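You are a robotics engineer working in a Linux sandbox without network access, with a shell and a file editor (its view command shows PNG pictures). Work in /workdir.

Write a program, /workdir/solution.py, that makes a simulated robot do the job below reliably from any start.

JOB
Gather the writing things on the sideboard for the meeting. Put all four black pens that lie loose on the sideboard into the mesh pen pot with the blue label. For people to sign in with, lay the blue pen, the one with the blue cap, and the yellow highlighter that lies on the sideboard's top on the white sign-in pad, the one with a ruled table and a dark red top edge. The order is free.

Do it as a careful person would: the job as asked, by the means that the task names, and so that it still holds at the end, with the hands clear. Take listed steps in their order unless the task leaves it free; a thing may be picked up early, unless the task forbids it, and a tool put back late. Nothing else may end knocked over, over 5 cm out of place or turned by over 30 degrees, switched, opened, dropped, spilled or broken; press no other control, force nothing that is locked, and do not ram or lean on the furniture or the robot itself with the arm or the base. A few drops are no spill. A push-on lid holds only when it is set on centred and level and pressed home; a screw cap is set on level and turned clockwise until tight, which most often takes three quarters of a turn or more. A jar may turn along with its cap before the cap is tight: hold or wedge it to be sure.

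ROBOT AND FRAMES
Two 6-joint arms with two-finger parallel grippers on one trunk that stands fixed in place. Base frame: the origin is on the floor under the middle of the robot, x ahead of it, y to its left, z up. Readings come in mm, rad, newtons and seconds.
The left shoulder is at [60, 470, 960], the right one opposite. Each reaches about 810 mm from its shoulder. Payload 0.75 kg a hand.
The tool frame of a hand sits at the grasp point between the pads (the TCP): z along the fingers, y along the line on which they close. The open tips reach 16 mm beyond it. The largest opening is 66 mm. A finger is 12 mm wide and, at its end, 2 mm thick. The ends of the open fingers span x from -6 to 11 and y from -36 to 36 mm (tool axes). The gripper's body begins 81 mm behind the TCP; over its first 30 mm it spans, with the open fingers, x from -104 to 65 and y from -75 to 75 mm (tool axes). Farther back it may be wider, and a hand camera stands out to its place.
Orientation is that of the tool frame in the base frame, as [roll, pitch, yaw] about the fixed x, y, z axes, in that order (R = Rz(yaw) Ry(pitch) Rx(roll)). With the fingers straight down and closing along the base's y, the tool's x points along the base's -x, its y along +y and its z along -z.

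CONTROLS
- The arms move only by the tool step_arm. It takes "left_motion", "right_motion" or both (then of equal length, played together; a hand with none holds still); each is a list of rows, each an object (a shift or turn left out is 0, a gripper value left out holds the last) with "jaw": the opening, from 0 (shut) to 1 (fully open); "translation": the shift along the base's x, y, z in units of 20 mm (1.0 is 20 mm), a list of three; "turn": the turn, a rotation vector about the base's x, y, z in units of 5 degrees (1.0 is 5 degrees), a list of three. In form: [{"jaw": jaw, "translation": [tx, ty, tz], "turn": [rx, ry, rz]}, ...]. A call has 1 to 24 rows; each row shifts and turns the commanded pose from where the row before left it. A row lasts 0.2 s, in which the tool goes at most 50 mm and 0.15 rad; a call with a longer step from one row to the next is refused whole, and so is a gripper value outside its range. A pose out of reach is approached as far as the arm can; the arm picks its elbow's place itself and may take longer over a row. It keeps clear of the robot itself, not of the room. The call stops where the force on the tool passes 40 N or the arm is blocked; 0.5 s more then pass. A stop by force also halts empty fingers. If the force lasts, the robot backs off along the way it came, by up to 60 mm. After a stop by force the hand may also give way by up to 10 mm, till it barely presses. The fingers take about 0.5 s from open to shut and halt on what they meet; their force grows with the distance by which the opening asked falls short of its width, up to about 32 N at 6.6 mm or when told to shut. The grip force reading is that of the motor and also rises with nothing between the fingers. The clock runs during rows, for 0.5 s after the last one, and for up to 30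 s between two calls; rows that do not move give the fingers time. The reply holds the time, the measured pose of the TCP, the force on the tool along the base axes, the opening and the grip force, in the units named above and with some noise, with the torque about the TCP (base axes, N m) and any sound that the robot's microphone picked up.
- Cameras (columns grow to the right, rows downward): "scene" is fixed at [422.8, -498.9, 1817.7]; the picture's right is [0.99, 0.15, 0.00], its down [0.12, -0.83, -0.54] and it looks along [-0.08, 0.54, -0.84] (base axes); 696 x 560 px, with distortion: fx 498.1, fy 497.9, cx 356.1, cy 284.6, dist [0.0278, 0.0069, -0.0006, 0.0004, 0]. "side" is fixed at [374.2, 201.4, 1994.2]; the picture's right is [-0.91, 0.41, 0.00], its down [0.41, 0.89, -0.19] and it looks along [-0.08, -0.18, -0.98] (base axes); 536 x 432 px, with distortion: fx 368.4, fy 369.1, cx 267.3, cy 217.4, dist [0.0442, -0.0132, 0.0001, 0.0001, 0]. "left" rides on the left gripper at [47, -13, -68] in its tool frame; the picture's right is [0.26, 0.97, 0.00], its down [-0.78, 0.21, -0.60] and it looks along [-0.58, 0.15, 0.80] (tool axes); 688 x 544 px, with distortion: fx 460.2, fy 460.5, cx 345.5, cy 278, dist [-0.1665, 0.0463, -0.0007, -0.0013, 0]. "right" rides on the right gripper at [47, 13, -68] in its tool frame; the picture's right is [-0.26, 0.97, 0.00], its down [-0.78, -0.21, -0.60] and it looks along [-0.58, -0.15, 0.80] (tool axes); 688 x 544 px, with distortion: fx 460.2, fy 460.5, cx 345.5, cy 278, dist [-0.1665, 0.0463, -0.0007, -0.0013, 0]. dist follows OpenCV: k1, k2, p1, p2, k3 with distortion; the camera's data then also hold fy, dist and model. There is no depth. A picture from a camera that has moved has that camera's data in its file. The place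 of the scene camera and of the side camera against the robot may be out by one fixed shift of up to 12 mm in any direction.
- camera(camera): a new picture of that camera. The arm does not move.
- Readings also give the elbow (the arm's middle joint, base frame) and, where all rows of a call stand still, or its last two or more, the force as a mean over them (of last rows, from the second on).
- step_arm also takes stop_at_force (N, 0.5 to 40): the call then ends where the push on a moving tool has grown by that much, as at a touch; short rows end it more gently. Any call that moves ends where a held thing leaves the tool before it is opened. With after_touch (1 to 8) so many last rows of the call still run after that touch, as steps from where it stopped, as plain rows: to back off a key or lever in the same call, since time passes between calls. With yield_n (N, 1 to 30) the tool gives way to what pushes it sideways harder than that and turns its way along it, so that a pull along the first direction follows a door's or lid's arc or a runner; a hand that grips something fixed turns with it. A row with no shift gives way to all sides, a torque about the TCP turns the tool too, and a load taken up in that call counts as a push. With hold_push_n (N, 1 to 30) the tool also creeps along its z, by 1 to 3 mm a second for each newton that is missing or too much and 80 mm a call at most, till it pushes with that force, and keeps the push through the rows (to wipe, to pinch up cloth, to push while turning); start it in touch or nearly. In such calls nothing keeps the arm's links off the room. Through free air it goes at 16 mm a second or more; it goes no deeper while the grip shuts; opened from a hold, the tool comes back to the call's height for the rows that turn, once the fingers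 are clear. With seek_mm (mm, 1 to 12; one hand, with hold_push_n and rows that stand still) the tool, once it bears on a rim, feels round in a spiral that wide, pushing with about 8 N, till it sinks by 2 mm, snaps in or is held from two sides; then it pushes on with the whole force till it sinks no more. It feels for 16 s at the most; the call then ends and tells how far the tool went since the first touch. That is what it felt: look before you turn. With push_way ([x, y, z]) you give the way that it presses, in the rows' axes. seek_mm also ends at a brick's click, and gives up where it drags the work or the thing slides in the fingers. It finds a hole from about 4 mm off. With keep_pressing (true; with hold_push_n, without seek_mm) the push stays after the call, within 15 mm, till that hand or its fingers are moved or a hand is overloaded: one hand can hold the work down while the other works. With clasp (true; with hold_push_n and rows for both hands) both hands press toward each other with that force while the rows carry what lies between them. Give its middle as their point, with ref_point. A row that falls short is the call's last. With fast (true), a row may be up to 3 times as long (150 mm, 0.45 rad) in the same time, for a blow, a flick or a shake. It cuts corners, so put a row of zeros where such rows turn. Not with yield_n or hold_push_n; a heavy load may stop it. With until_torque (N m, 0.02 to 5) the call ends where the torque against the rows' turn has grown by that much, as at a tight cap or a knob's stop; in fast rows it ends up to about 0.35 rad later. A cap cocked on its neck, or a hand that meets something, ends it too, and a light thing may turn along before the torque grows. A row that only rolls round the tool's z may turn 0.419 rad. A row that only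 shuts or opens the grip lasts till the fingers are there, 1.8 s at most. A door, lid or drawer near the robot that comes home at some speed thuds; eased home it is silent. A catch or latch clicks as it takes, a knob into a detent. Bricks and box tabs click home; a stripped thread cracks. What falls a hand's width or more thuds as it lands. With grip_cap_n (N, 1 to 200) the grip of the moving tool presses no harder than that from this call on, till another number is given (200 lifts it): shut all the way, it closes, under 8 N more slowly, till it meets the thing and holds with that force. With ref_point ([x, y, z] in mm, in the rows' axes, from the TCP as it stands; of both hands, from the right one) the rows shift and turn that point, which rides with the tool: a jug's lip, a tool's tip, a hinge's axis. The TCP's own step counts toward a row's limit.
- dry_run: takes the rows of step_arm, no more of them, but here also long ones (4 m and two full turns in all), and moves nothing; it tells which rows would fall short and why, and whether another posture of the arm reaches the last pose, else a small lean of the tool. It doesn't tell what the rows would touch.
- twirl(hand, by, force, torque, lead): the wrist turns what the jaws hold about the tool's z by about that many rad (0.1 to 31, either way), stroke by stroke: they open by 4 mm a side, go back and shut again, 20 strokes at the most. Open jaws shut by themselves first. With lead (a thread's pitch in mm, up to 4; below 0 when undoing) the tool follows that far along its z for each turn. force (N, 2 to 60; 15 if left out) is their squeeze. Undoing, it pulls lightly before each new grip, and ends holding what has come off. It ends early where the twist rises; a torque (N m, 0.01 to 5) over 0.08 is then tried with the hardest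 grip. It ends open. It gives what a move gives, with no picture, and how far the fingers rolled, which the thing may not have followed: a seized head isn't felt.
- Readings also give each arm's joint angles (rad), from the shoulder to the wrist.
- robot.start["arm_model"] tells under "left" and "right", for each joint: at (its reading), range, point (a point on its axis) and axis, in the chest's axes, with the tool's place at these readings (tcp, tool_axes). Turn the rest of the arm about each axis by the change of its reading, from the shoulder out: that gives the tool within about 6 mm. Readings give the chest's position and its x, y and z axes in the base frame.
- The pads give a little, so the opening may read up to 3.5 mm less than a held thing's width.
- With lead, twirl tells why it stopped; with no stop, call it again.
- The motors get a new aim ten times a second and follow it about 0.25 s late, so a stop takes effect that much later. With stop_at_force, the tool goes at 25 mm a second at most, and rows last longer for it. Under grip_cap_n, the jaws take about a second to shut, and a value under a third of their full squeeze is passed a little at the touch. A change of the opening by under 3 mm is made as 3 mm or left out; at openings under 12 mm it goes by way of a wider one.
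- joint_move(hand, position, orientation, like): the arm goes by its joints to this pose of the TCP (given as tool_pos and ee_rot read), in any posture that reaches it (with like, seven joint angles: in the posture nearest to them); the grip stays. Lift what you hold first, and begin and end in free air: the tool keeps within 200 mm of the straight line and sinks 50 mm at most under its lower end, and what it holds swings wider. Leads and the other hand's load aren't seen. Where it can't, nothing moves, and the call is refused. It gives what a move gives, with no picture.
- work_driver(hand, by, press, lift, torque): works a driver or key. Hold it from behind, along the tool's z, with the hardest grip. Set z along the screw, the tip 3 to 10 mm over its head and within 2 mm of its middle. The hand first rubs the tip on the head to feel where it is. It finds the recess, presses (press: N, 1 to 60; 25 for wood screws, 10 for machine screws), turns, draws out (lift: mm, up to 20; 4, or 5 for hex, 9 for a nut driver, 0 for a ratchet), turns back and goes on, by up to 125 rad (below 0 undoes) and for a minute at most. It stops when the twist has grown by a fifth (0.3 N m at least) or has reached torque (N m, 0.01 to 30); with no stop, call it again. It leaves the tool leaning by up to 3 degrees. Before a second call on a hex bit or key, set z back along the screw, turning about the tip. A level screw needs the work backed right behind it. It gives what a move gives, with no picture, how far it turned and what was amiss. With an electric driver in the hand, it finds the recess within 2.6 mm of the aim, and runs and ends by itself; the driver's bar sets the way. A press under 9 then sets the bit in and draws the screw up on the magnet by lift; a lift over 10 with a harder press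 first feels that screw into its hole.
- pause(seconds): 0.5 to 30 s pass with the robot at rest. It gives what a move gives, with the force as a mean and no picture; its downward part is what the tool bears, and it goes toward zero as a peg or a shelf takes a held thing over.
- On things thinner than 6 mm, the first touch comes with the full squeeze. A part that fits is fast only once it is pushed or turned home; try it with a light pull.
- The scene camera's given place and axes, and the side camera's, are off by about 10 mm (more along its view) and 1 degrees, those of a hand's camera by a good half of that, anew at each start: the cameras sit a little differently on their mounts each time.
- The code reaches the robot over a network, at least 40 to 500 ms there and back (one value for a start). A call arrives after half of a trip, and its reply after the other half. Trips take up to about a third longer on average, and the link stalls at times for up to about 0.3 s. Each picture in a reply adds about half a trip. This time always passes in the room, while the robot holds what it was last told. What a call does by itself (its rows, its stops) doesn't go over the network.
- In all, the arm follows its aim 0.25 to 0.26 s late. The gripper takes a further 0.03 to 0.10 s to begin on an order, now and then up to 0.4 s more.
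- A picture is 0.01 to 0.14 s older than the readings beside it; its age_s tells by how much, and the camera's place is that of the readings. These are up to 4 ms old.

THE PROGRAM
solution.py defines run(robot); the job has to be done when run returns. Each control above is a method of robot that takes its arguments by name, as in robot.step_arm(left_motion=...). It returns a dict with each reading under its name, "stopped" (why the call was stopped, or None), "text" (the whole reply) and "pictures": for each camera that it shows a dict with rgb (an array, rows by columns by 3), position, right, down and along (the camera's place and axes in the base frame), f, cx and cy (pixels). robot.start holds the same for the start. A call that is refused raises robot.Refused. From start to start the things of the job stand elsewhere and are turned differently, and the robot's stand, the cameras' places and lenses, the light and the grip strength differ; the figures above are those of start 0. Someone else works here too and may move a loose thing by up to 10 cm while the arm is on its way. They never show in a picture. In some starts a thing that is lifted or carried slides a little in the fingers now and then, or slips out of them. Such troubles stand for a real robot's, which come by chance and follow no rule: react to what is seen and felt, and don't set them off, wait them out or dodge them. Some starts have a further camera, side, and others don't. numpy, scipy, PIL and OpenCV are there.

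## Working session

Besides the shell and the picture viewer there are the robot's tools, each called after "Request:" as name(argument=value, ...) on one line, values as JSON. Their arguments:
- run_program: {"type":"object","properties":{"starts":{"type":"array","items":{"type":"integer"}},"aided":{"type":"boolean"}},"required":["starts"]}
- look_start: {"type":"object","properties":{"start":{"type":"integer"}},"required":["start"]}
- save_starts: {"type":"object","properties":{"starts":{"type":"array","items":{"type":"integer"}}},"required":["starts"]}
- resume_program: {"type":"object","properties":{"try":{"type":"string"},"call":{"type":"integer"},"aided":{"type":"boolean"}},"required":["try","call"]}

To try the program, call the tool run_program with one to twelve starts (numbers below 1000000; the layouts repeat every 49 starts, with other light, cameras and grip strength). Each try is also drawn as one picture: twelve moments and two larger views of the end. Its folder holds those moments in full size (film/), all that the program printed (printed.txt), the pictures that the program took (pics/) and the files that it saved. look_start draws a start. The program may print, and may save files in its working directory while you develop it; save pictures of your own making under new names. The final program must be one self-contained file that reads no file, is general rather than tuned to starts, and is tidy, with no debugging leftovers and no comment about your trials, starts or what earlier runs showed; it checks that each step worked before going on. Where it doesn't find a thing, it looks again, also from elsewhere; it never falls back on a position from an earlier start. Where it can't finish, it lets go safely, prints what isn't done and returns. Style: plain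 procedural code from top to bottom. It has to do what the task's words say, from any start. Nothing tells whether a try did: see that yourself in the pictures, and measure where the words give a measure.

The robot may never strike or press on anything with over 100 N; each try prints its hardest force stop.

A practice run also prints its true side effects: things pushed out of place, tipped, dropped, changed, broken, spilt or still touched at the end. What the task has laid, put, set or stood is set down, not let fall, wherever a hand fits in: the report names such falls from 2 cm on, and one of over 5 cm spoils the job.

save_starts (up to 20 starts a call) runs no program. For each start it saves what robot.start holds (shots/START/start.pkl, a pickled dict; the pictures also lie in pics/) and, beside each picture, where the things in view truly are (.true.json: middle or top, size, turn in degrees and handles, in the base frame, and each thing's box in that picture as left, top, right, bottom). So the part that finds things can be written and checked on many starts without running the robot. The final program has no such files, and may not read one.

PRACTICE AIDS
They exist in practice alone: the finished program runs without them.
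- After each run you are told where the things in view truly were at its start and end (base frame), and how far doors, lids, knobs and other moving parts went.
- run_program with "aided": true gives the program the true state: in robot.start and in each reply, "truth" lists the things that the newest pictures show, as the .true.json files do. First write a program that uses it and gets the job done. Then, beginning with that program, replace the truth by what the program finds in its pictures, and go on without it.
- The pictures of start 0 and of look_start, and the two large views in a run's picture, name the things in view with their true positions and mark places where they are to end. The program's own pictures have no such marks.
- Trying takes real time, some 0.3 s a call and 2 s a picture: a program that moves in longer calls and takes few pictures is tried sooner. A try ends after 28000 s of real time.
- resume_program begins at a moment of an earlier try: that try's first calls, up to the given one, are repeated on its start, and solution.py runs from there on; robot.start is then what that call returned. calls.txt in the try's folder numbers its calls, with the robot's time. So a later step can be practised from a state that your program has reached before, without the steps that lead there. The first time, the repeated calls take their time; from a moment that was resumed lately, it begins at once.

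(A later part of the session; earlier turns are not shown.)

```bash
cd /workdir && cat src/h_act.py src/y_main.py src/z_wrap.py
```

```text
# ---------------------------------------------------------------- getting about

def opening(hand):
    return state["reading"][hand + "_opening"]


def lifted(hand, tool, way):
    """A pose raised by so much, or by as much as the arm reaches."""
    while way > 0 and joint_margin(hand, raised(tool, way)) < 0.03:
        way -= 10
    return raised(tool, max(way, 0))


def clear_swing(hand, tool, carried):
    """The ends of the lowest swing from here to a pose that keeps the hand and its load clear."""
    points = np.concatenate([hand_points(opening(hand)), carried])
    for height in range(0, 320, 20):
        ends = [lifted(hand, end, state["table"] + height - apply(end, points)[:, 2].min()) for end in (true_pose(hand), tool)]
        swept = [apply(pose_at(hand, q), points) for q in np.linspace(*(joints_for(hand, end) for end in ends), 20)]
        gaps = [min(clearance(each), each[:, 2].min() - state["table"] - 15) for each in swept]
        strays = [straying(each) for each in swept]
        if min(gaps) > 5 and min(gaps[3:-3]) > 18 and max(strays) <= max(strays[0], strays[-1]) + 2:
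            return ends
    raise Trouble("there is no clear way")


def travel(hand, tool, carried=np.zeros((0, 3)), jaw=None):
    """Go to a pose by a way that keeps the hand, and the points that it carries, clear of the things."""
    start, end = clear_swing(hand, tool, carried)
    if start[2, 3] > true_pose(hand)[2, 3] + 3:
        move(hand, start)
    move(hand, end, straight=False, jaw=jaw)
    if end[2, 3] > tool[2, 3] + 3:
        move(hand, tool)


def viewpoint(hand, target, distance, yaw, pitch, roll=0.0):
    """The clear, reachable pose nearest to the one asked for from which a hand's camera sees the target."""
    points, best = hand_points(JAW_MAX), (np.inf, None)
    for farther, swing, tip, lean in itertools.product(
            (0, 30, 70, 120), (0, -15, 15, -35, 35, 180), (0, -10, 10, -20, 20, 35), (0, -12, 12)):
        cost = farther / 3 + abs(swing) + abs(tip) + abs(lean)
        if cost < best[0]:
            tool = viewing_pose(hand, target, distance + farther, yaw + swing * DEG, pitch + tip * DEG, roll + lean * DEG)
            placed = apply(tool, points)
            if (joint_margin(hand, tool) > 0.06 and clearance(placed) > 15 and not straying(placed)
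                    and placed[:, 2].min() > state["table"] + 40):
                best = (cost, tool)
    if best[1] is None:
        raise Trouble(f"the {hand} hand can't look there")
    return best[1]


def other_hand(hand):
    return HANDS[1 - HANDS.index(hand)]


def station(hand, tool):
    if np.linalg.norm(true_pose(hand)[:3, 3] - tool[:3, 3]) > 35:
        travel(hand, tool, jaw=JAW_MAX)


def rest(hand):
    """Draw a hand back, high and clear of the sideboard."""
    station(hand, hand_pose(state[hand]["shape"][:3] + (170, 0, 240)))


def watch(hand):
    """Hold a hand over its own side of the pad, with its camera looking across to the other side."""
    side = 1 if hand == "left" else -1
    station(hand, viewpoint(hand, apply(state["top"], (-90, -side * 280, 70)), 560, heading(state["top"]) - side * 80 * DEG, 38 * DEG))


# ---------------------------------------------------------------- keeping track

def room_views():
    return [look(name) for name in state["robot"].start["pictures"] if name not in HANDS]


def follow_pad(view):
    """Check the pad's place in a hand camera's picture, and find it anew if it was moved."""
    if find_edges(view, view["pose"], state["pad"], 2, True)[1] > 200 and trace_pad(view, view["pose"], state["pad"])[2] < 0.6:
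        for pad in [state["pad"]] + [match_pad(each) for each in room_views()]:
            camera, _, share = trace_pad(view, catch_pad(view, pad), pad)
            if share > 0.7:
                pad = view["pose"] @ np.linalg.inv(camera) @ pad
                state["pad"] = pose((*pad[:2, 3], state["table"] + PAD_THICK), (0, 0, heading(pad)))
                return


def find_pots(views):
    """List the pots in these pictures, the blue-labelled one first. Without that one, the list is left empty."""
    places = pots_in(views, state["top"][:3, 3], 460, 0.55)
    blue = [label_blue(views, at) for at in places]
    state["pots"] = []
    if max(blue, default=0) > 0.02:
        state["pots"] = [{"at": places[i], "full": bool(rank or state["in pot"])} for rank, i in enumerate(np.argsort(blue)[::-1])]


def follow_pots(view):
    """Note which pots a picture shows, and where one has been moved to."""
    for pot in state["pots"]:
        pot["seen"] = bool(pots_in([view], pot["at"], 8, 0.55))
        for at in pots_in([view], pot["at"], 120, 0.72):
            if all(np.linalg.norm(at - other["at"]) > (8 if other is pot else 60) for other in state["pots"]):
                pot.update(at=at, seen=True)
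            break


def apart(thing, other):
    ends = [axis_points(each["kind"], each["place"])[[4, 26], :2] for each in (thing, other)]
    return np.linalg.norm(ends[0] - ends[1], axis=1).max()


def notice(view, middle, reach):
    """Bring what is known of the pad, the pots and the loose things up to date from a hand camera's picture.

    A thing that isn't seen where it should be counts as lost, but its place is kept clear until it is missed again.
    """
    follow_pad(view)
    follow_pots(view)
    view, known = without_pots(view), state["things"]
    found = highlighters_in(view, middle, reach)
    found += [pen for pen in pens_in(view, middle, reach) if all(gap_between(pen, other) > 8 for other in found)
              and (pen["score"] > state["least score"] or any(apart(pen, old) < 25 for old in known))]
    state["things"] = found = [thing for thing in found if on_top(middle_of(thing))]
    for old in known:
        in_sight = (np.linalg.norm(old["place"][:2, 3] - middle[:2]) < reach - 5
                    and sample(view["free"], project(view, axis_points(old["kind"], old["place"])[1:23])[None]).min() > 0.99)
        if all(gap_between(old, thing) > 6 for thing in found) and not (in_sight and old.get("lost")):
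            state["things"] = state["things"] + [dict(old, lost=True) if in_sight else old]
    state["things"] = [thing for thing in state["things"] if not thing.get("lost") or lacking(thing["kind"])]
    return found


def survey(spot, swing=0.0):
    """Look at a spot on the top from above with the nearer hand."""
    hand = nearer_hand(spot)
    rest(other_hand(hand))
    travel(hand, viewpoint(hand, spot, 280, heading(state["top"]) + swing, 0.0), jaw=JAW_MAX)
    view = look(hand)
    notice(view, spot, 180)
    return view


# ---------------------------------------------------------------- handling

def set_jaw(hand, width):
    play(hand, [{"jaw": width / JAW_MAX}, {}])


def holds(plan):
    return -4.0 < opening(plan["hand"]) - 2 * RADIUS[plan["thing"]["kind"]] < 3.5


def check_hold(plan):
    if not holds(plan):
        raise Trouble(f"the {plan['thing']['kind']} isn't in the fingers")


def load_of(plan):
    return axis_points(plan["thing"]["kind"], np.linalg.inv(plan["grip"]))


def look_closely(plan):
    """Look at a thing from just above its grip, or else from higher up, and take its place from that picture."""
    hand, thing, (yaw, pitch, roll) = plan["hand"], plan["thing"], plan["angles"]
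    target = middle_of(thing) - 20 * thing["place"][:3, 0] * (thing["kind"] == BLACK)
    for distance, tip in ((185, min(pitch, 25 * DEG)), (240, -10 * DEG)):
        travel(hand, viewpoint(hand, target, distance, heading(thing["place"]) + yaw, tip, roll), jaw=JAW_MAX)
        found = [each for each in notice(look(hand), target, distance / 2) if each["kind"] == thing["kind"]]
        if any(apart(each, thing) < 15 for each in found) or (found and thing["kind"] != BLACK):
            return min(found, key=lambda each: apart(each, thing))
    state["things"] = [dict(each, lost=True) if each is thing else each for each in state["things"]]
    raise Trouble(f"the {thing['kind']} isn't where it was")


def pick(plan):
    """Come down astride a lying thing, shut the fingers on it and lift it."""
    hand, thing = plan["hand"], plan["thing"]
    room = [np.clip((gap - 2.0) / 2, 0.7, 5.0) for gap in side_gaps(thing, plan["along"])]
    tool = thing["place"] @ pose((0, (room[1] - room[0]) / 2, 0)) @ plan["grip"]
    set_jaw(hand, 2 * RADIUS[thing["kind"]] + sum(room))
    travel(hand, raised(tool, 30))
    for height in (21, 13, -1.5 - 1.5 * min(state["misses"], 3)):
        move(hand, raised(tool, height), pace=8)
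    state["things"] = [each for each in state["things"] if each is not thing]
    state["misses"] += 1
    set_jaw(hand, 0)
    check_hold(plan)
    move(hand, raised(true_pose(hand), 25), pace=10)
    check_hold(plan)
    state["misses"] = 0


def lay(plan):
    """Lay a held thing down and draw the fingers off it."""
    hand, kind, tool = plan["hand"], plan["thing"]["kind"], plan["place"] @ plan["grip"]
    travel(hand, raised(tool, 28), load_of(plan))
    for height in (17, 8, -0.5):
        check_hold(plan)
        move(hand, raised(tool, height), pace=8)
    set_jaw(hand, 2 * RADIUS[kind] + 8)
    state["things"].append({"kind": kind, "place": plan["place"]})
    move(hand, lifted(hand, true_pose(hand), 45), pace=15)


def hover_over_pot(plan):
    """Bring a held pen over the pot's opening, until the other hand's camera shows that the pot is still there."""
    hand, pot = plan["hand"], state["pots"][0]
    for _ in range(3):
        before, (_, place) = pot["at"], stand_in_pot(hand, plan["grip"])
        if place is None:
            break
        outward = place[:3, 0] * (1, 1, 0) / np.linalg.norm(place[:2, 0])
        way = [pose(-height / 11 * outward) @ raised(place @ plan["grip"], height) for height in (POT_HEIGHT + 15, 60, 20, 0)]
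        travel(hand, way[0], load_of(plan))
        check_hold(plan)
        follow_pots(look(other_hand(hand)))
        if pot["seen"] and pot["at"] is before:
            return way[1:]
    raise Trouble("the pot isn't in sight or in reach")


def insert(plan):
    """Stand a held pen in the pot and draw the hand back."""
    hand = plan["hand"]
    for tool in hover_over_pot(plan):
        move(hand, tool, pace=15)
        check_hold(plan)
    set_jaw(hand, 30)
    state["in pot"] += 1
    state["pots"][0]["full"] = True
    move(hand, raised(true_pose(hand), 30) @ pose((0, 0, -30)), pace=15)


def let_go(plan):
    """After a trouble, lay down what is still held, on the pad or else where it lay, and lift the fingers clear."""
    hand, thing = plan["hand"], plan["thing"]
    if holds(plan) and state["reading"][hand + "_finger_force"] > 15:
        places = [place for place, inside in pad_places(thing, 30) if inside.min() > 20] + [thing["place"]]
        lay(dict(plan, place=max(places, key=lambda place: tool_merit(hand, place @ plan["grip"]) + place[0, 0] / 5)))
    else:
        set_jaw(hand, min(max(opening(hand) + 6, 20), JAW_MAX))
        move(hand, lifted(hand, true_pose(hand), 40), pace=15)


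def carry_out(plan):
    hand, planned = plan["hand"], plan["thing"]
    (watch if plan["into"] == "pot" else rest)(other_hand(hand))
    state["failed"].append(planned["place"] @ plan["grip"])
    plan["thing"] = look_closely(plan)
    if apart(plan["thing"], planned) > 15 or tool_merit(hand, plan["thing"]["place"] @ plan["grip"]) < -0.3:
        raise Trouble(f"the {planned['kind']} or the pot has moved")
    try:
        pick(plan)
        (insert if plan["into"] == "pot" else lay)(plan)
    except Trouble:
        let_go(plan)
        raise
    state["failed"].pop()
    if plan["into"] == "pad":
        look_closely(dict(plan, thing=state["things"][-1], angles=(plan["angles"][0], 0.0, 0.0)))
# ---------------------------------------------------------------- the job

def take_bearings():
    """Find the pad with a room camera and calibrate both arms on it."""
    for attempt in range(4):
        views = room_views()
        state["pad"] = match_pad(views[attempt % len(views)])
        state["top"] = raised(state["pad"], -PAD_THICK)
        state["table"] = state["top"][2, 3]
        for hand in HANDS:
            rest(other_hand(hand))
            if not calibrate(hand, 7 + attempt):
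                rest(hand)
                break
        else:
            return
    raise Trouble("the arms couldn't be calibrated on the pad")


def look_for_pots(views):
    """Add a look across the pad from either side to these pictures, and find the pots in them."""
    for hand in HANDS:
        rest(other_hand(hand))
        watch(hand)
        views.append(look(hand))
        find_pots(views)
        if state["pots"]:
            return


def missing():
    return any(map(lacking, COUNT))


def search_top(near, attempt):
    """Look along the top, outward from a place, until all things are found. Each attempt looks from another side."""
    ahead, swing = ((-50, 0), (20, 20), (-70, -20))[attempt % 3]
    spots = apply(state["top"], [(ahead, y, 0) for y in (-280, -170, -40, 110, 260, 410, 520)])
    state["least score"] = 0.45 if attempt < 1 else 0.35
    views = []
    for spot in sorted(spots, key=lambda spot: np.linalg.norm(spot - near) + 150 * (nearer_hand(spot) != nearer_hand(near))):
        if not missing() and state["pots"]:
            break
        try:
            views.append(survey(spot, swing * DEG))
        except Trouble as trouble:
            print(f"A look failed: {trouble}.")
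    if not state["pots"]:
        look_for_pots(views)


def left_to_do():
    todo = [f"the {kind} isn't on the pad" for kind in (BLUE, YELLOW) if not laid_out(kind)]
    loose = max(len(things_of(BLACK)), COUNT[BLACK] - state["in pot"])
    return todo + [f"{loose} of the black pens weren't put into the pot"] * (loose > 0)


def work():
    take_bearings()
    for view in state["left"]["views"] + state["right"]["views"]:
        place_view(view)
    look_for_pots(state["left"]["views"] + state["right"]["views"])
    near, searches = apply(state["top"], (0, 420, 0)), 0
    for _ in range(MOST_STEPS):
        try:
            if (missing() or not state["pots"]) and searches < 3:
                searches += 1
                search_top(near, searches - 1)
                continue
            plan = next_plan()
            if plan is None:
                for spot in apply(state["top"], [(-50, -200, 0), (-30, 20, 0)]):
                    survey(spot)
                if next_plan() is None and not (missing() and searches < 3):
                    return
                continue
            near, searches = middle_of(plan["thing"]), searches * missing()
            carry_out(plan)
        except Trouble as trouble:
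            print(f"Trying again, as {trouble}.")


def run(robot):
    state.update({"robot": robot, "reading": robot.start, "pots": [], "things": [], "in pot": 0, "misses": 0, "failed": [],
                  "hand points": hand_points(20)})
    for hand in HANDS:
        set_up_arm(hand, robot.start)
    try:
        work()
    except Trouble as trouble:
        print(f"Giving up, as {trouble}.")
    for hand in HANDS:
        try:
            rest(hand)
        except Trouble as trouble:
            print(f"The {hand} hand stays where it is, as {trouble}.")
    print("Not done: " + "; ".join(left_to_do()) + "." if left_to_do() else "The job is done.")


import builtins, pickle, time, traceback
np.set_printoptions(linewidth=200, suppress=True, precision=2, legacy='1.25')
LOG = []
_out = open("out.txt", "w")
def dbg(*a):
    builtins.print(f"[{len(LOG)-1} t{state.get('reading', {}).get('t', 0):.0f}]", *a, file=_out, flush=True)
def print(*a):
    dbg("PRINT", *a); builtins.print(*a)
def snapshot():
    import copy
    s = {k: copy.deepcopy(v) for k, v in state.items() if k not in ("robot", "reading", "left", "right", "hand points") and "view" not in k}
    for h in HANDS:
        if h in state: s[h] = {k: copy.deepcopy(v) for k, v in state[h].items() if "view" not in k}
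    return s
def rel(p):
    return apply(np.linalg.inv(state["top"]), p).round(1)
class Proxy:
    def __init__(self, robot):
        self.robot, self.start, self.Refused = robot, robot.start, robot.Refused
        LOG.append(dict(robot.start, call="start")); self.known = []; self.origin = np.zeros(3)
        for t in robot.start.get("truth") or []:
            if t["name"] == "sign-in pad": self.origin = np.array(t["centre"]) - (0, 0, 4); dbg("true pad", t["centre"])
        self.note(robot.start.get("truth"), quiet=True)
    def note(self, truth, quiet=False):
        out = []
        for t in truth or []:
            if "tilt" not in t: continue
            c = np.array(t["centre"])
            if not any(n == t["name"] and np.abs(c - p).max() < 2.5 for n, p in self.known):
                self.known.append((t["name"], c))
                if t["name"] != "pen cap": out.append(f"{t['name'][:14]} {(c - self.origin).astype(int)} y{t['yaw']:.0f} t{t['tilt']}")
        if out: dbg("      TRUE", "; ".join(out))
    def __getattr__(self, name):
        def call(**kw):
            r = getattr(self.robot, name)(**kw)
            d = dict(r, call=name, kw=kw)
            if name == "camera":
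                d["state"] = {k: v for k, v in state["reading"].items() if k not in ("pictures", "truth", "text")}
                d["snap"] = snapshot()
            LOG.append(d); self.note(r.get("truth"))
            if name == "step_arm":
                extra = [l for l in r["text"].split("\n") if "reach" in l or "sound" in l]
                if extra or r["stopped"]: dbg("   !", r["stopped"], extra)
            return r
        return call
def _wrap(name, after):
    f = globals()[name]
    def g(*a, **k):
        r = f(*a, **k); after(r, *a, **k); return r
    globals()[name] = g
def _moved(r, hand, tool, *a, **k):
    t = true_pose(hand); rd = state["reading"]
    dbg("   move", hand, rel(tool[:3, 3]), "err", (t[:3, 3] - tool[:3, 3]).round(1), "dq", ((read_joints(hand) - joints_for(hand, tool)) * 1000).round().astype(int),
        "F", np.round(rd[hand + "_contact_force"]).astype(int), "open", rd[hand + "_opening"])
def _th(t):
    return f"{t['kind'][:5]} {t.get('score', 0):.2f} {rel(apply(t['place'], (67 if t['kind'] != YELLOW else 62, 0, 0)))} {heading(np.linalg.inv(state['top']) @ t['place']) / DEG:.0f}"
_wrap("move", _moved)
_wrap("set_jaw", lambda r, hand, w: dbg("   jaw", hand, w, opening(hand), state["reading"][hand + "_finger_force"]))
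_wrap("calibrate", lambda r, hand, n: dbg("CALIBRATED", hand, r, len(state[hand]["views"]), state[hand]["errors"]))
_wrap("notice", lambda r, *a: dbg("  notice", a[0]["hand"], "|".join(map(_th, r)), "known", len(state["things"])))
_wrap("find_pots", lambda r, *a: dbg("POTS", [rel((*p["at"], 0))[:2] for p in state["pots"]]))
_wrap("follow_pots", lambda r, *a: dbg("   pots", [(rel((*p["at"], 0))[:2], p["seen"]) for p in state["pots"]]))
_wrap("next_plan", lambda p: dbg("PLAN", p and (p["hand"], _th(p["thing"]), p["into"], _th(dict(p["thing"], place=p["place"])), round(p["merit"], 2), p["along"], (np.array(p["angles"]) / DEG).round())))
_run = run
def run(robot):
    try:
        _run(Proxy(robot))
    except Exception:
        dbg(traceback.format_exc()); raise
    finally:
        LOG.append({"call": "end", "snap": snapshot(), "views": {h: [{k: v for k, v in w.items() if k not in ("rgb", "log", "free", "layers")} for w in state[h]["views"]] for h in HANDS}})
        pickle.dump(LOG, open("log.pkl", "wb"))
```

```bash
cd /workdir && cat dev.py t24.py t33.py t34.py mkset.py; ls; for s in 1 16; do echo == $s; grep -v "   pots\|   move\|   jaw" runs/010_start$s/out.txt | cut -c1-230; done
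```

```text
import glob,pickle,json,sys,time
import numpy as np
np.set_printoptions(linewidth=200,suppress=True,precision=2)
exec(compile(''.join(open(f).read() for f in sorted(glob.glob('/workdir/src/[a-y]_*.py'))),'sol','exec'))
def load_start(s):
    st=pickle.load(open(f'/workdir/shots/{s}/start.pkl','rb')); state.clear(); state['reading']=st
    for h in HANDS: set_up_arm(h,st)
    return st
def truth(s):
    th={}
    for f in glob.glob(f'/workdir/shots/{s}/pics/*.true.json'):
        for t in json.load(open(f))['things']: th[(t['name'],tuple(t['centre']))]=t
    return list(th.values())
def true_pad(s):
    return pose(np.array([t for t in truth(s) if t['name']=='sign-in pad'][0]['centre'])+(0,0,4))
def tile(ims,cols,out):
    h=max(i.shape[0] for i in ims); w=max(i.shape[1] for i in ims)
    ims=[np.pad(i if i.ndim==3 else np.dstack([i]*3),((0,h-i.shape[0]),(0,w-i.shape[1]),(0,0))) for i in ims]
    while len(ims)%cols: ims.append(np.zeros_like(ims[0]))
    cv2.imwrite(out,np.vstack([np.hstack(ims[i:i+cols]) for i in range(0,len(ims),cols)])[:,:,::-1].astype(np.uint8))
def load_run(run):
    L=pickle.load(open(f'/workdir/runs/{run}/log.pkl','rb')); state.clear(); state['reading']=L[0]
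    for h in HANDS: set_up_arm(h,L[0])
    return L
def view_of(d):
    state['reading']=d.get('state',d); (c,p),=d['pictures'].items(); return make_view(c,p)
def restore(d):
    """State as it was at a logged camera call."""
    for k,v in d['snap'].items():
        if k in HANDS: state[k].update(v)
        else: state[k]=v
def final_views(run,hand=None):
    L=load_run(run); restore(L[-1]); out=[]
    for i,d in enumerate(L):
        if d['call']=='camera' and (hand is None or d['kw']['camera']==hand):
            v=view_of(d); v['i']=i; out.append(v)
    return L,out
def ortho(v,centre,half,step=1.0,z=None):
    fr=pose((centre[0],centre[1],state['table']+5 if z is None else z)); px=plane_pixels(v,fr,half,step)
    im=sample(v['rgb'],px)*(0.4+0.6*sample(v['free'],px))[...,None]
    return np.ascontiguousarray(np.rot90(im[::-1])).astype(np.uint8)
def run_views(run):
    """Hand views of an aided run after calibration, each with the true pens in the world frame."""
    L=load_run(run); restore(L[-1]); tp=[t for t in L[0]['truth'] if t['name']=='sign-in pad'][0]
    if 'top' not in state: state['top']=state['pad']@pose((0,0,-8))
    G=state['top']@pose(-np.array(tp['centre'])+(0,0,4)); pad=state['pad']; out=[]
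    for i,d in enumerate(L):
        if d['call']=='camera' and d['kw']['camera'] in HANDS and state[d['kw']['camera']]['tips'] is not None:
            v=view_of(d); v['i']=i; v['run']=run; v['pens']=[]; v['pad']=pad; v['top']=state['top']
            v['pots']=[{'at':apply(G,t['centre'])[:2],'full':True} for t in L[0]['truth'] if t['name']=='blue-labelled pen pot']+[{'at':apply(state['top'],(143,-148,0))[:2],'full':True}]
            for t in d['truth']:
                if t['name']=='gel pen' and abs(t['tilt']-90)<4 and t['centre'][2]<916:
                    v['pens'].append((G@pose(t['centre'],(0,0,(t['yaw']-90)*DEG))@pose((-67,0,0))))
            v['caps']=[apply(G,t['centre']) for t in d['truth'] if t['name']=='pen cap']
            out.append(v)
    return out
from dev import *
import sys
run,cam,k0,k1,cols,sc=sys.argv[1],sys.argv[2],int(sys.argv[3]),int(sys.argv[4]),int(sys.argv[5]),float(sys.argv[6])
L=pickle.load(open(f'runs/{run}/log.pkl','rb')); ims=[]
for i,d in enumerate(L):
    if d['call']=='camera' and cam in ('all',d['kw']['camera']) and k0<=i<=k1:
        im=d['pictures'][d['kw']['camera']]['rgb']; im=np.clip(im*(150/np.percentile(im,80)),0,255).astype(np.uint8)
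        im=cv2.resize(im,None,fx=sc,fy=sc,interpolation=cv2.INTER_AREA); cv2.putText(im,str(i),(4,16),0,0.6,(255,255,0),2); ims.append(im)
tile(ims,cols,'v/a.png')
from dev import *
SETS=['set_old.pkl','set_008_start0.pkl','set_009_start1.pkl','set_009_start16.pkl']
def each_view(sets=SETS):
  for f in sets:
    for v in pickle.load(open(f,'rb')):
        v['free']=v['free'].astype(np.float32); state.update(pad=v['pad'],top=v['top'],table=v['top'][2,3],pots=v['pots'])
        yield without_pots(v)
        v.clear()
def crop(v,p): return sample(v['rgb'],plane_pixels(v,p@pose((70,0,0)),(85,14),0.5))
def show(rows,lab,cols=4,marks=True,out='v/a.png',z=1.2):
    ims=[]
    for r in rows:
        im=r['im']; im=np.clip(im*(200/max(np.percentile(im,90),30)),0,255).astype(np.uint8); im=cv2.resize(im,None,fx=z,fy=z)
        if marks:
            for x in (15,45,75,115,160): cv2.circle(im,(int(x*2*z),int(28.5*z)),1,(255,0,255),-1)
        cv2.putText(im,lab(r),(2,10),0,0.35,(255,0,0),1); ims.append(im)
    tile(ims,cols,out)
if __name__=='__main__':
  rows=[]
  for v in each_view(sys.argv[1:]):
    cam=v['pose'][:3,3]; ray=v['pose'][:3,:3]@np.array([0,-0.05,1])
    if ray[2]>-0.3: continue
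    mid=cam+ray*(state['table']-cam[2])/ray[2]
    if np.linalg.norm(mid-cam)>400: continue
    t0=time.time(); found=pens_in(v,mid,180); t1=time.time()-t0; got=set()
    def row(p,**k): return dict(run=v['run'],i=v['i'],p=p,ray=apply(np.linalg.inv(p),cam)-(60,0,0),d=np.linalg.norm(cam-apply(p,(60,0,0))),onpad=on_pad(apply(p,(60,0,0))),im=crop(v,p),
        vis=sample(v['free'],project(v,axis_points(BLACK,p))[None])[0][1:23].mean(),**k)
    for f in found:
        p=f['place']; lab=0; ee=None
        if not on_top(apply(p,(70,0,0))): continue
        for j,t in enumerate(v['pens']):
            e=apply(np.linalg.inv(t),apply(p,[(20,0,0),(100,0,0)]))-[(20,0,0),(100,0,0)]
            if (abs(e[:,:2])<(9,6)).all(): lab=1; got.add(j); ee=(e[0,0],e[0,1],e[1,1]-e[0,1])
        rows.append(row(p,lab=lab,s=f['score'],e=ee,kind=f['kind']))
    for j,t in enumerate(v['pens']):
        if j not in got and sample(v['free'],project(v,axis_points(BLACK,t))[None])[0][1:23].min()>0.99 and np.linalg.norm(t[:2,3]-mid[:2])<175:
            rows.append(row(t,lab=2,s=0,e=None,kind=''))
  pickle.dump(rows,open('rows_'+sys.argv[1],'wb')); print(t1,[sum(r['lab']==k for r in rows) for k in (0,1,2)])
from t33 import *
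R=pickle.load(open('rows_set_old.pkl','rb'))+pickle.load(open('rows_set_008_start0.pkl','rb'))
def rel(r): return r['d']<380 and abs(r['ray'][1])/r['ray'][2]<1.0 and abs(r['ray'][0])/r['ray'][2]<2.2
P=sorted([r for r in R if r['lab'] and rel(r)],key=lambda r:r['s']); N=sorted([r for r in R if r['lab']==0],key=lambda r:-r['s'])
print(len(P),np.percentile([r['s'] for r in P],[1,5,10,25,50]),[round(r['s'],2) for r in N[:30]])
print(np.percentile([r['e'] for r in P if r['e']],[1,5,25,50,75,95,99],axis=0))
show(P[:40]+N[:32]+[r for r in P if r['kind']==BLUE][::3],lambda r:f"{r['lab']} {r['run'][2]}{r['run'][9:]} {r['i']} {r['s']:.2f} {r['d']:.0f} {r['kind']} v{r['vis']:.2f}")
from dev import *
out=[]
T={'A':(-47,-154,0.6),'B':(-61,-166,0),'C':(-41,-190,0),'D':(-30,-205,-2),'blue':(-113,118,180)}
def keep(v):
    return {k:(x.astype(np.uint8) if k=='free' else x) for k,x in v.items() if k not in ('log','layers')}
if 'old' in sys.argv:
  for v in pickle.load(open('views.pkl','rb')):
    s=int(v['run'].split('start')[1]); pot=np.array([t for t in truth(s) if t['name']=='blue-labelled pen pot'][0]['centre'])
    v['free']=v['free'].astype(np.float32); pad=v['pad']
    cam,cov,sh=trace_pad(v,v['pose'],pad)
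    if sh>0.85 and np.sqrt(np.diag(cov))[:3].max()<1.5: v['pose']=cam
    v['top']=pad@pose((0,0,-8)); v['pots']=[{'at':pot[:2],'full':True},{'at':apply(pad,(143,-148,0))[:2],'full':True}]
    v['pens']=[v['top']@pose((x,y,4.7),(0,0,a*DEG))@pose((-67,0,0)) for x,y,a in T.values()]
    out.append(keep(v))
  pickle.dump(out,open('set_old.pkl','wb'))
for run in sys.argv[1:]:
    if run=='old': continue
    out=[]
    for v in run_views(run):
        if run=='009_start1' and v['i']>125: continue
        pens=[]
        for p in v['pens']:
            q=p@pose((134,0,0),(0,0,np.pi))
            d=[min([np.linalg.norm(apply(x,(131,0,0))-c) for c in v['caps']],default=99) for x in (p,q)]
            pens.append(q if d[1]<8 and d[0]>d[1] else p)
        v['pens']=pens; out.append(keep(v))
    pickle.dump(out,open(f'set_{run}.pkl','wb')); print(run,len(out))
__pycache__
build.sh
cam17.pkl
cand_set_008_start0.pkl
cand_set_old.pkl
crop.py
dev.py
dev2.py
e1.py
e2.py
e3.py
ed.py
explib.py
fits_0.5_0.06_1.pkl
fits_004_start0.pkl
fits_004_start7.pkl
fits_0_0.04_0.pkl
fits_0_0.04_1.pkl
fits_0_0.1_0.pkl
fits_0_0.1_1.pkl
fits_1_0.04_0.pkl
mkset.py
mlog.py
mont.py
o0.txt
o7.txt
p0.txt
p1.txt
padfit.py
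pics
pl.py
pos.pkl
rows_set_008_start0.pkl
rows_set_old.pkl
runs
set_008_start0.pkl
set_009_start1.pkl
set_009_start16.pkl
set_009_start4.pkl
set_old.pkl
shots
solution.py
src
start0
summ.py
summ2.py
t1.py
t10.py
t11.py
t12.py
t13.py
t14.py
t15.py
t16.py
t17.py
t18.py
t19.py
t2.py
t20.py
t21.py
t22.py
t23.py
t24.py
t25.py
t26.py
t27.py
t28.py
t29.py
t3.py
t30.py
t31.py
t32.py
t33.py
t34.py
t35.py
t36.py
t37.py
t38.py
t39.py
t4.py
t40.py
t41.py
t5.py
t6.py
t7.py
t8.py
t9.py
v
views.pkl
vis.py
x1.py
x2.py
== 1
[0 t0] true pad [560.0, -71.0, 904.0]
[0 t0]       TRUE gel pen [ -30 -205    5] y88 t90; blue-labelled  [ -96 -290   49] y98 t0; gel pen [ -41 -190    5] y90 t90; gel pen [ -61 -166    5] y90 t90; gel pen [ -47 -154    5] y91 t90; gel pen [-113  118    5] y-90 t90; s
[3 t0]       TRUE guest sign [  67 -330  129] y-90 t0
[17 t32] CALIBRATED left True 7 [-0.02  0.    0.    0.06 -0.01  0.02 -2.84 16.89 -0.74  0.86  1.83  1.43  3.95  3.    5.57 -0.    0.   -0.01]
[19 t38]       TRUE gel pen [ 137 -133   63] y-92 t34; black pen pot [ 143 -148   49] y-90 t0
[21 t42]       TRUE chair sign [  67 -330  114] y-90 t0; observer sign [  67 -330   98] y-90 t0
[31 t63]       TRUE pink tape roll [-109 -250 -160] y-90 t0
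[32 t66] CALIBRATED right True 7 [-0.01 -0.   -0.01  0.04  0.01 -0.01  0.28 11.35 -0.69  1.19  2.47  2.47  0.56 -4.43  2.62  0.01 -0.01  0.01]
[35 t76] POTS [array([ -96., -288.]), array([ 144., -148.])]
[37 t82]   notice left highl 1.00 [-121.6  420.3    8. ] -0 known 1
[39 t85]   notice left  known 1
[41 t90]   notice left highl 1.00 [-122.7  418.6    8. ] 1 known 1
[43 t94]   notice left blue  1.01 [-112.   119.     4.7] 180 known 2
[46 t105]   notice right blue  0.97 [-110.7  118.     4.7] 180 known 2
[48 t109]   notice right black 0.94 [ -38.7 -190.5    4.7] 0|black 0.90 [ -59.  -166.5    4.7] 1|black 0.84 [ -44.7 -154.7    4.7] 0|black 0.66 [ -28.1 -205.2    4.7] -2 known 6
[48 t109] PLAN ('right', 'black 0.94 [ -38.7 -190.5    4.7] 0', 'pad', 'black 0.94 [-91.5 -84.   12.7] 0', 0.16, 98, array([180.,   0.,   0.]))
[50 t118]       TRUE staff sign [  67 -330   83] y-90 t0
[51 t121]   notice right black 0.83 [ -42.2 -192.     4.7] 0|black 0.81 [ -62.6 -167.9    4.7] 0|black 0.77 [ -31.7 -206.9    4.7] -2|black 0.71 [ -48.2 -155.9    4.7] 1|black 0.19 [ -28.  -199.7    4.7] -2 known 7
[53 t124]       TRUE minute taker s [  67 -330   51] y-90 t0; speaker sign [  67 -330   67] y-90 t0
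[58 t132]       TRUE gel pen [ -42 -187   27] y91 t90
[59 t134]       TRUE gel pen [ -41 -187   44] y91 t90
[60 t135]       TRUE gel pen [-90 -84  47] y90 t89
[61 t137]       TRUE gel pen [-89 -84  34] y90 t90
[62 t138]       TRUE gel pen [-90 -83  30] y90 t90
[63 t140]       TRUE gel pen [-90 -83  20] y90 t90
[64 t141]       TRUE gel pen [-89 -83  13] y90 t90
[68 t148]   notice right black 0.67 [-90.9 -81.5  12.7] 0 known 7
[68 t148] PLAN ('right', 'black 0.19 [ -28.  -199.7    4.7] -2', 'pad', 'black 0.19 [-91.5 -48.   12.7] 0', -0.18, 108, array([180., -15.,   7.]))
[70 t153]   notice right black 0.81 [ -61.1 -167.4    4.7] 1|black 0.77 [ -46.6 -155.6    4.7] 0|black 0.76 [ -30.4 -206.2    4.7] -2 known 6
[77 t164]       TRUE gel pen [ -31 -203   26] y89 t91
[78 t166]       TRUE gel pen [ -30 -203   45] y89 t91
[79 t167]       TRUE gel pen [-90 -50  51] y91 t89
[80 t170]       TRUE gel pen [-91 -47  40] y91 t90
[81 t171]       TRUE gel pen [-90 -50  30] y91 t90
[82 t172]       TRUE gel pen [-92 -46  20] y91 t90
[83 t174]       TRUE gel pen [-92 -48  13] y91 t90
[84 t175]       TRUE gel pen [-89 -80  13] y90 t90
[87 t180]   notice right black 0.45 [-89.5 -80.8  12.7] 1|black 0.43 [-92.3 -46.6  12.7] 0 known 6
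[87 t180] PLAN ('right', 'black 0.45 [-89.5 -80.8  12.7] 1', 'pot', 'black 0.45 [ -89.3 -276.    85.3] 180', 1.0, 24, array([ 0., 35.,  0.]))
[91 t194]   notice right black 0.58 [-87.8 -80.4  12.7] 0|black 0.49 [-89.9 -47.   12.7] 0|black 0.38 [ -46.5 -151.9    4.7] 4 known 6
[97 t203]       TRUE gel pen [-91 -45  13] y90 t90
[98 t204]       TRUE gel pen [-88 -80  35] y89 t90
[99 t206]       TRUE gel pen [ -71 -222  170] y-72 t151
[100 t212]       TRUE gel pen [ -75 -272  201] y-50 t160
[102 t214]       TRUE gel pen [ -86 -277  145] y-47 t164
[103 t217]       TRUE gel pen [ -90 -274  106] y-47 t165
[104 t219]       TRUE gel pen [ -90 -275   86] y-47 t164
[105 t220]       TRUE gel pen [ -84 -300   71] y63 t144
[106 t225] PLAN ('right', 'black 0.49 [-89.9 -47.   12.7] 0', 'pot', 'black 0.49 [ -89.3 -300.    85.3] 180', 1.0, 24, array([ 0., 35.,  0.]))
[112 t235]   notice right black 0.27 [-90.1 -46.2  12.7] 1 known 5
[119 t248]       TRUE gel pen [-92 -45  34] y90 t90
[120 t250]       TRUE gel pen [-88 -39 166] y90 t92
[121 t252]       TRUE gel pen [ -69 -241  222] y-136 t151
[122 t258]       TRUE gel pen [ -75 -301  236] y-111 t162
[123 t260]       TRUE gel pen [ -78 -301  198] y-110 t166
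[125 t261]       TRUE gel pen [ -84 -299  144] y-110 t166
[126 t264]       TRUE gel pen [ -88 -298  105] y-109 t166; gel pen [ -81 -293   71] y62 t144
[127 t266]       TRUE gel pen [ -88 -298   84] y-109 t166
[128 t267]       TRUE gel pen [ -73 -302   77] y-103 t154; gel pen [ -80 -288   71] y61 t144
[129 t272] PLAN ('right', 'black 0.38 [ -46.5 -151.9    4.7] 4', 'pot', 'black 0.38 [ -89.5 -289.7   85.3] 165', 0.58, 24, array([  0.,  35., -13.]))
[132 t279]       TRUE pink binding c [-109 -307 -159] y-94 t0
[133 t281]   notice right black 0.75 [ -44.8 -156.2    4.7] 0|black 0.60 [ -58.4 -168.1    4.7] 0 known 4
[141 t293]       TRUE gel pen [ -46 -155   27] y89 t90
[142 t295]       TRUE gel pen [ -40 -152  184] y88 t92
[143 t298]       TRUE gel pen [ -72 -268  240] y-126 t156
[144 t303]       TRUE gel pen [ -75 -293  254] y-110 t163
[145 t305]       TRUE gel pen [ -79 -291  200] y-108 t167
[147 t307]       TRUE gel pen [ -84 -289  138] y-108 t166
[148 t309]       TRUE gel pen [ -74 -305   77] y-103 t154; gel pen [ -74 -285   73] y58 t148; gel pen [ -86 -288  107] y-108 t167
[149 t311]       TRUE gel pen [ -89 -289   89] y-108 t167
[150 t313]       TRUE gel pen [ -77 -295   78] y-103 t158
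[151 t317] PLAN ('right', 'black 0.60 [ -58.4 -168.1    4.7] 0', 'pot', 'black 0.60 [ -89.5 -289.7   85.3] 165', 0.67, 24, array([  0.,  35., -13.]))
[155 t326]   notice right black 0.75 [ -58.6 -169.4    4.7] 0 known 3
[163 t338]       TRUE gel pen [ -61 -166   28] y89 t90
[164 t340]       TRUE gel pen [ -55 -163  183] y89 t90
[165 t342]       TRUE gel pen [ -73 -268  248] y-150 t155
[166 t348]       TRUE gel pen [ -74 -292  262] y-137 t162
[167 t350]       TRUE gel pen [ -85 -293  193] y-135 t164
[169 t351]       TRUE gel pen [ -86 -290  145] y-135 t165
[170 t354]       TRUE gel pen [ -90 -289  109] y-135 t165
[171 t356]       TRUE gel pen [ -90 -288   86] y-135 t165
[172 t357]       TRUE gel pen [ -79 -307   75] y-95 t151; gel pen [ -86 -277   71] y-145 t144; gel pen [ -73 -298   78] y-104 t157
[173 t361] PLAN ('left', 'highl 1.00 [-122.7  418.6    8. ] 1', 'pad', 'highl 1.00 [-50.  36.  16.] -30', 0.48, 62, array([ 0., 38.,  7.]))
[177 t374]   notice left highl 1.00 [-125.2  420.3    8. ] 0 known 2
[183 t382]       TRUE eraser [ -66  521 -143] y-70 t0
[184 t384]       TRUE highlighter [-119  420   35] y-89 t91; highlighter ca [-167  419   35] y-89 t91
[185 t386]       TRUE highlighter [-45  32  26] y-120 t89; highlighter ca [-87  56  26] y-120 t89
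[186 t390]       TRUE highlighter [-45  32  22] y-120 t90; highlighter ca [-87  57  22] y-120 t90
[188 t393]       TRUE highlighter [-45  34  17] y-120 t90; highlighter ca [-87  58  17] y-120 t90
[192 t399]   notice left highl 1.00 [-45.1  34.   16. ] -30 known 2
[192 t399] PLAN ('right', 'blue  0.97 [-110.7  118.     4.7] 180', 'pad', 'blue  0.97 [  6.5 -36.   12.7] -180', 0.65, 70, array([180.,  45.,   0.]))
[196 t413]   notice right highl 1.00 [-50.9  36.8  16. ] -29|blue  0.99 [-113.8  117.5    4.7] 179 known 2
[204 t424]       TRUE gel pen [-113  122    5] y-90 t90
[205 t426]       TRUE gel pen [-115  122   23] y-91 t89
[206 t428]       TRUE gel pen [-116  121   33] y-91 t89
[207 t430]       TRUE gel pen [  9 -35  49] y-90 t89
[208 t432]       TRUE gel pen [  5 -35  41] y-90 t90
[209 t434]       TRUE gel pen [  7 -36  31] y-90 t90
[210 t435]       TRUE gel pen [  6 -35  17] y-90 t89
[211 t437]       TRUE gel pen [  8 -34  13] y-89 t90
[215 t444]   notice right blue  0.75 [ 12.  -33.5  12.7] 180 known 2
[215 t444] PLAN None
[217 t448]   notice right  known 2
[219 t452]   notice right highl 1.00 [-45.9  34.8  16. ] -29|blue  0.86 [  5.9 -32.9  12.7] 179 known 2
[219 t452] PLAN None
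[220 t459] PRINT The job is done.
== 16
[0 t0] true pad [510.0, -121.0, 904.0]
[0 t0]       TRUE gel pen [ -30 -205    5] y88 t90; blue-labelled  [-110 -277   49] y-95 t0; gel pen [ -41 -190    5] y90 t90; gel pen [ -61 -166    5] y90 t90; gel pen [ -47 -154    5] y91 t90; gel pen [-113  118    5] y-90 t90; 
[3 t0]       TRUE chair sign [  67 -330  114] y-90 t0
[17 t26] CALIBRATED left True 7 [-0.   -0.    0.   -0.    0.03  0.    6.17 24.52 -0.12  1.76  3.84  3.26  0.74  0.52 -6.89 -0.01  0.01  0.  ]
[18 t26]       TRUE observer sign [  67 -330   98] y-90 t0; staff sign [  67 -330   83] y-90 t0
[19 t33]       TRUE gel pen [ 137 -133   63] y-92 t34; black pen pot [ 143 -148   49] y-90 t0
[21 t36]       TRUE speaker sign [  67 -330   67] y-90 t0
[31 t53]       TRUE pink tape roll [-109 -250 -160] y-90 t0
[32 t56] CALIBRATED right True 7 [ 0.02  0.    0.   -0.07  0.03  0.01  4.64 18.24  1.16  0.44  2.43  1.57  3.11  0.11  1.6  -0.   -0.01  0.  ]
[35 t64] POTS [array([-110., -276.]), array([ 144., -148.])]
[37 t69]   notice left highl 1.00 [-122.2  422.9    8. ] 0 known 1
[39 t72]   notice left  known 1
[41 t76]   notice left highl 1.00 [-122.7  420.1    8. ] 0|blue  0.93 [-111.2  121.9    4.7] 179 known 2
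[43 t80]   notice left blue  1.00 [-114.2  120.3    4.7] 180 known 2
[46 t90]   notice right  known 2
[48 t93]   notice right black 0.94 [ -40.6 -190.5    4.7] 0|black 0.89 [ -60.1 -166.5    4.7] 1|black 0.87 [ -46.5 -154.8    4.7] 1|black 0.66 [ -29.6 -205.2    4.7] -2 known 6
[48 t93] PLAN ('right', 'black 0.87 [ -46.5 -154.8    4.7] 1', 'pad', 'black 0.87 [-31.5 -84.   12.7] 0', 0.61, 70, array([ 0.,  0., -7.]))
[50 t98]   notice right black 0.87 [ -46.7 -154.2    4.7] 1|black 0.86 [ -60.3 -166.     4.7] 1|black 0.85 [ -40.5 -189.5    4.7] 0|black 0.52 [ -29.8 -204.2    4.7] -2 known 6
[52 t100]       TRUE minute taker s [  67 -330   51] y-90 t0
[56 t106]       TRUE gel pen [ -47 -150    5] y91 t90
[57 t107]       TRUE gel pen [ -46 -149   32] y90 t90
[58 t109]       TRUE gel pen [ -46 -148   44] y90 t90
[59 t110]       TRUE gel pen [-33 -83  47] y90 t90
[60 t111]       TRUE gel pen [-33 -84  39] y89 t90
[61 t112]       TRUE gel pen [-33 -84  30] y90 t90
[62 t114]       TRUE gel pen [-34 -84  18] y90 t90
[64 t116]       TRUE gel pen [-32 -82  13] y90 t90
[67 t121]   notice right black 0.27 [-31.4 -82.2  12.7] -0 known 6
[67 t121] PLAN ('right', 'black 0.86 [ -60.3 -166.     4.7] 1', 'pad', 'black 0.86 [-31.5 -48.   12.7] 0', 0.6, 86, array([ 0.,  0., -7.]))
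[69 t125]   notice right black 0.93 [ -60.8 -167.1    4.7] 1|black 0.90 [ -40.8 -189.9    4.7] 0|black 0.53 [ -30.3 -204.5    4.7] -2 known 6
[76 t134]       TRUE gel pen [ -60 -164   29] y90 t90
[77 t136]       TRUE gel pen [ -60 -164   48] y91 t90
[78 t137]       TRUE gel pen [-32 -47  44] y90 t90
[80 t140]       TRUE gel pen [-31 -48  26] y89 t91
[81 t141]       TRUE gel pen [-31 -49  22] y90 t90
[82 t142]       TRUE gel pen [-34 -48  14] y90 t90
[86 t148]   notice right black 0.41 [-31.8 -79.   12.7] 2|black 0.33 [-33.1 -46.5  12.7] 0 known 6
[86 t148] PLAN ('right', 'black 0.90 [ -40.8 -189.9    4.7] 0', 'pad', 'black 0.90 [-56.5 -12.   12.7] 0', 0.31, 70, array([180.,   8.,   0.]))
[89 t158]   notice right black 0.91 [ -42.9 -190.8    4.7] 0|black 0.75 [ -31.7 -205.4    4.7] -2 known 6
[97 t168]       TRUE gel pen [ -41 -187    5] y90 t90
[98 t169]       TRUE gel pen [ -41 -185   29] y90 t90
[99 t171]       TRUE gel pen [ -40 -185   45] y90 t90
[100 t172]       TRUE gel pen [-51 -14  44] y91 t89
[101 t174]       TRUE gel pen [-52 -14  37] y89 t90
[102 t175]       TRUE gel pen [-52 -11  28] y90 t90
[103 t176]       TRUE gel pen [-54 -12  17] y90 t90
[104 t178]       TRUE gel pen [-54 -12  13] y90 t90
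[105 t179]       TRUE gel pen [-54 -15  13] y90 t90
[108 t183]   notice right black 0.43 [-56.6 -13.7  12.7] 2|black 0.32 [-36.3 -46.5  12.7] 0 known 6
[108 t183] PLAN ('right', 'black 0.75 [ -31.7 -205.4    4.7] -2', 'pad', 'black 0.75 [-74.5  12.   12.7] 0', 0.2, 70, array([180.,   8.,   7.]))
[110 t186]   notice right black 0.76 [ -32.1 -205.6    4.7] -2 known 6
[117 t196]       TRUE gel pen [ -30 -205   28] y88 t90
[118 t197]       TRUE gel pen [ -28 -205   46] y87 t90
[119 t198]       TRUE gel pen [-72  10  46] y89 t89
[120 t201]       TRUE gel pen [-73  10  32] y90 t90
[122 t203]       TRUE gel pen [-73  12  14] y89 t90
[127 t210]   notice right black 0.50 [-75.1  12.8  12.7] -0|black 0.35 [-56.3 -15.   12.7] -0 known 6
[127 t210] PLAN ('right', 'black 0.50 [-75.1  12.8  12.7] -0', 'pot', 'black 0.50 [-103.3 -264.    85.3] 180', 1.0, 24, array([ 0., 35.,  0.]))
[131 t223]   notice right black 0.54 [-34.9 -43.4  12.7] 2|black 0.50 [-54.9 -12.2  12.7] 1|black 0.30 [-72.9  12.6  12.7] 0 known 6
[138 t232]       TRUE gel pen [-74  13  34] y90 t90
[139 t234]       TRUE gel pen [ -73 -203  183] y-105 t152
[140 t240]       TRUE gel pen [ -90 -262  207] y-80 t162
[142 t242]       TRUE gel pen [ -96 -262  151] y-75 t167
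[143 t244]       TRUE gel pen [-101 -263  107] y-76 t166
[144 t245]       TRUE gel pen [-101 -263   89] y-76 t166
[145 t247]       TRUE gel pen [ -97 -285   70] y93 t144
[146 t250] PLAN ('right', 'black 0.54 [-34.9 -43.4  12.7] 2', 'pot', 'black 0.54 [-103.3 -288.    85.3] 180', 1.0, 24, array([ 0., 35.,  0.]))
[150 t258]   notice right black 0.65 [-53.6 -14.6  12.7] -0|black 0.61 [-33.1 -78.8  12.7] 1|black 0.56 [-33.5 -45.7  12.7] 0 known 5
[156 t266]       TRUE gel pen [-33 -45  13] y90 t90
[157 t267]       TRUE gel pen [-33 -44  36] y89 t90
[158 t269]       TRUE gel pen [-30 -40 186] y89 t90
[159 t271]       TRUE gel pen [ -72 -236  250] y-131 t150
[160 t277]       TRUE gel pen [ -90 -289  261] y-106 t161
[161 t278]       TRUE gel pen [ -93 -286  201] y-105 t165
[163 t280]       TRUE gel pen [ -98 -287  148] y-105 t166
[164 t282]       TRUE gel pen [-100 -290  106] y-105 t165
[165 t284]       TRUE gel pen [ -97 -279   69] y88 t143; gel pen [-101 -286   87] y-105 t165
[166 t285]       TRUE gel pen [ -90 -294   77] y-59 t154
[167 t288] PLAN ('right', 'black 0.65 [-53.6 -14.6  12.7] -0', 'pot', 'black 0.65 [-103.3 -276.    85.3] 180', 1.0, 24, array([ 0., 35.,  0.]))
[171 t297]   notice right black 0.43 [-53.3 -13.5  12.7] 0 known 4
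[178 t306]       TRUE gel pen [-55 -13  34] y89 t90
[179 t308]       TRUE gel pen [-52  -6 164] y88 t90
[180 t309]       TRUE gel pen [ -74 -221  232] y177 t150
[181 t315]       TRUE gel pen [ -90 -277  244] y-164 t161
[182 t317]       TRUE gel pen [ -93 -273  200] y-162 t166
[184 t318]       TRUE gel pen [ -97 -277  148] y-162 t165
[185 t320]       TRUE gel pen [ -94 -273   70] y86 t144; gel pen [-100 -276  106] y-162 t165
[186 t322]       TRUE gel pen [ -93 -268   71] y85 t145; gel pen [-101 -275   87] y-162 t165; gel pen [ -87 -289   76] y-60 t152
[187 t323]       TRUE gel pen [ -86 -282   76] y-148 t153; gel pen [ -97 -292   72] y-50 t145
[188 t326] PLAN ('right', 'black 0.61 [-33.1 -78.8  12.7] 1', 'pot', 'black 0.61 [-103.3 -276.    85.3] 180', 1.0, 24, array([ 0., 35.,  0.]))
[192 t335]   notice right black 0.51 [-32.2 -80.6  12.7] 0 known 3
[199 t344]       TRUE gel pen [-34 -80  36] y89 t90
[200 t345]       TRUE gel pen [-28 -75 164] y89 t90
[201 t347]       TRUE gel pen [ -79 -232  228] y-120 t151
[202 t353]       TRUE gel pen [ -95 -278  241] y-94 t161
[203 t355]       TRUE gel pen [ -90 -273  203] y-92 t166
[208 t361]       TRUE gel pen [ -93 -277   78] y-98 t156
[209 t364] PLAN ('left', 'highl 1.00 [-122.7  420.1    8. ] 0', 'pad', 'highl 1.00 [-25.  12.  16.] -45', 0.64, 62, array([ 0., 45.,  0.]))
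[213 t376]   notice left highl 1.00 [-121.1  423.5    8. ] 0 known 2
[218 t381]       TRUE eraser [ -66  521 -143] y-70 t0
[220 t384]       TRUE highlighter [-118  416   36] y-90 t90; highlighter ca [-166  416   36] y-90 t90
[221 t386]       TRUE highlighter [-24   8  21] y-134 t87; highlighter ca [-58  42  24] y-134 t87
[223 t391]       TRUE highlighter [-24   8  17] y-135 t88; highlighter ca [-58  41  19] y-135 t88
[228 t398]   notice left highl 1.00 [-18.4   5.2  16. ] -44 known 2
[228 t398] PLAN ('right', 'blue  1.00 [-114.2  120.3    4.7] 180', 'pad', 'blue  1.00 [-44.4 -39.2  12.7] 150', 0.65, 70, array([180.,   8.,   0.]))
[231 t410]   notice right highl 1.00 [-31.9  18.4  16. ] -43|blue  1.00 [-112.4  119.     4.7] 180 known 2
[239 t420]       TRUE gel pen [-115  119   34] y-90 t89
[240 t421]       TRUE gel pen [-116  119   48] y-91 t90
[241 t422]       TRUE gel pen [-47 -40  40] y-120 t90
[242 t425]       TRUE gel pen [-43 -35  47] y-120 t90
[243 t426]       TRUE gel pen [-49 -41  26] y-120 t90
[244 t428]       TRUE gel pen [-44 -35  29] y-120 t90
[245 t429]       TRUE gel pen [-46 -38  13] y-120 t90
[246 t431]       TRUE gel pen [-48 -42  13] y-121 t90; highlighter ca [-58  41  16] y-135 t90
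[249 t435]   notice right highl 1.00 [-24.7   8.3  16. ] -45|blue  0.50 [-47.4 -42.2  12.7] 151 known 2
[249 t435] PLAN None
[251 t438]   notice right  known 2
[253 t442]   notice right highl 1.00 [-23.9  10.2  16. ] -45|blue  0.64 [-45.9 -41.2  12.7] 150 known 2
[253 t442] PLAN None
[254 t448] PRINT The job is done.
```

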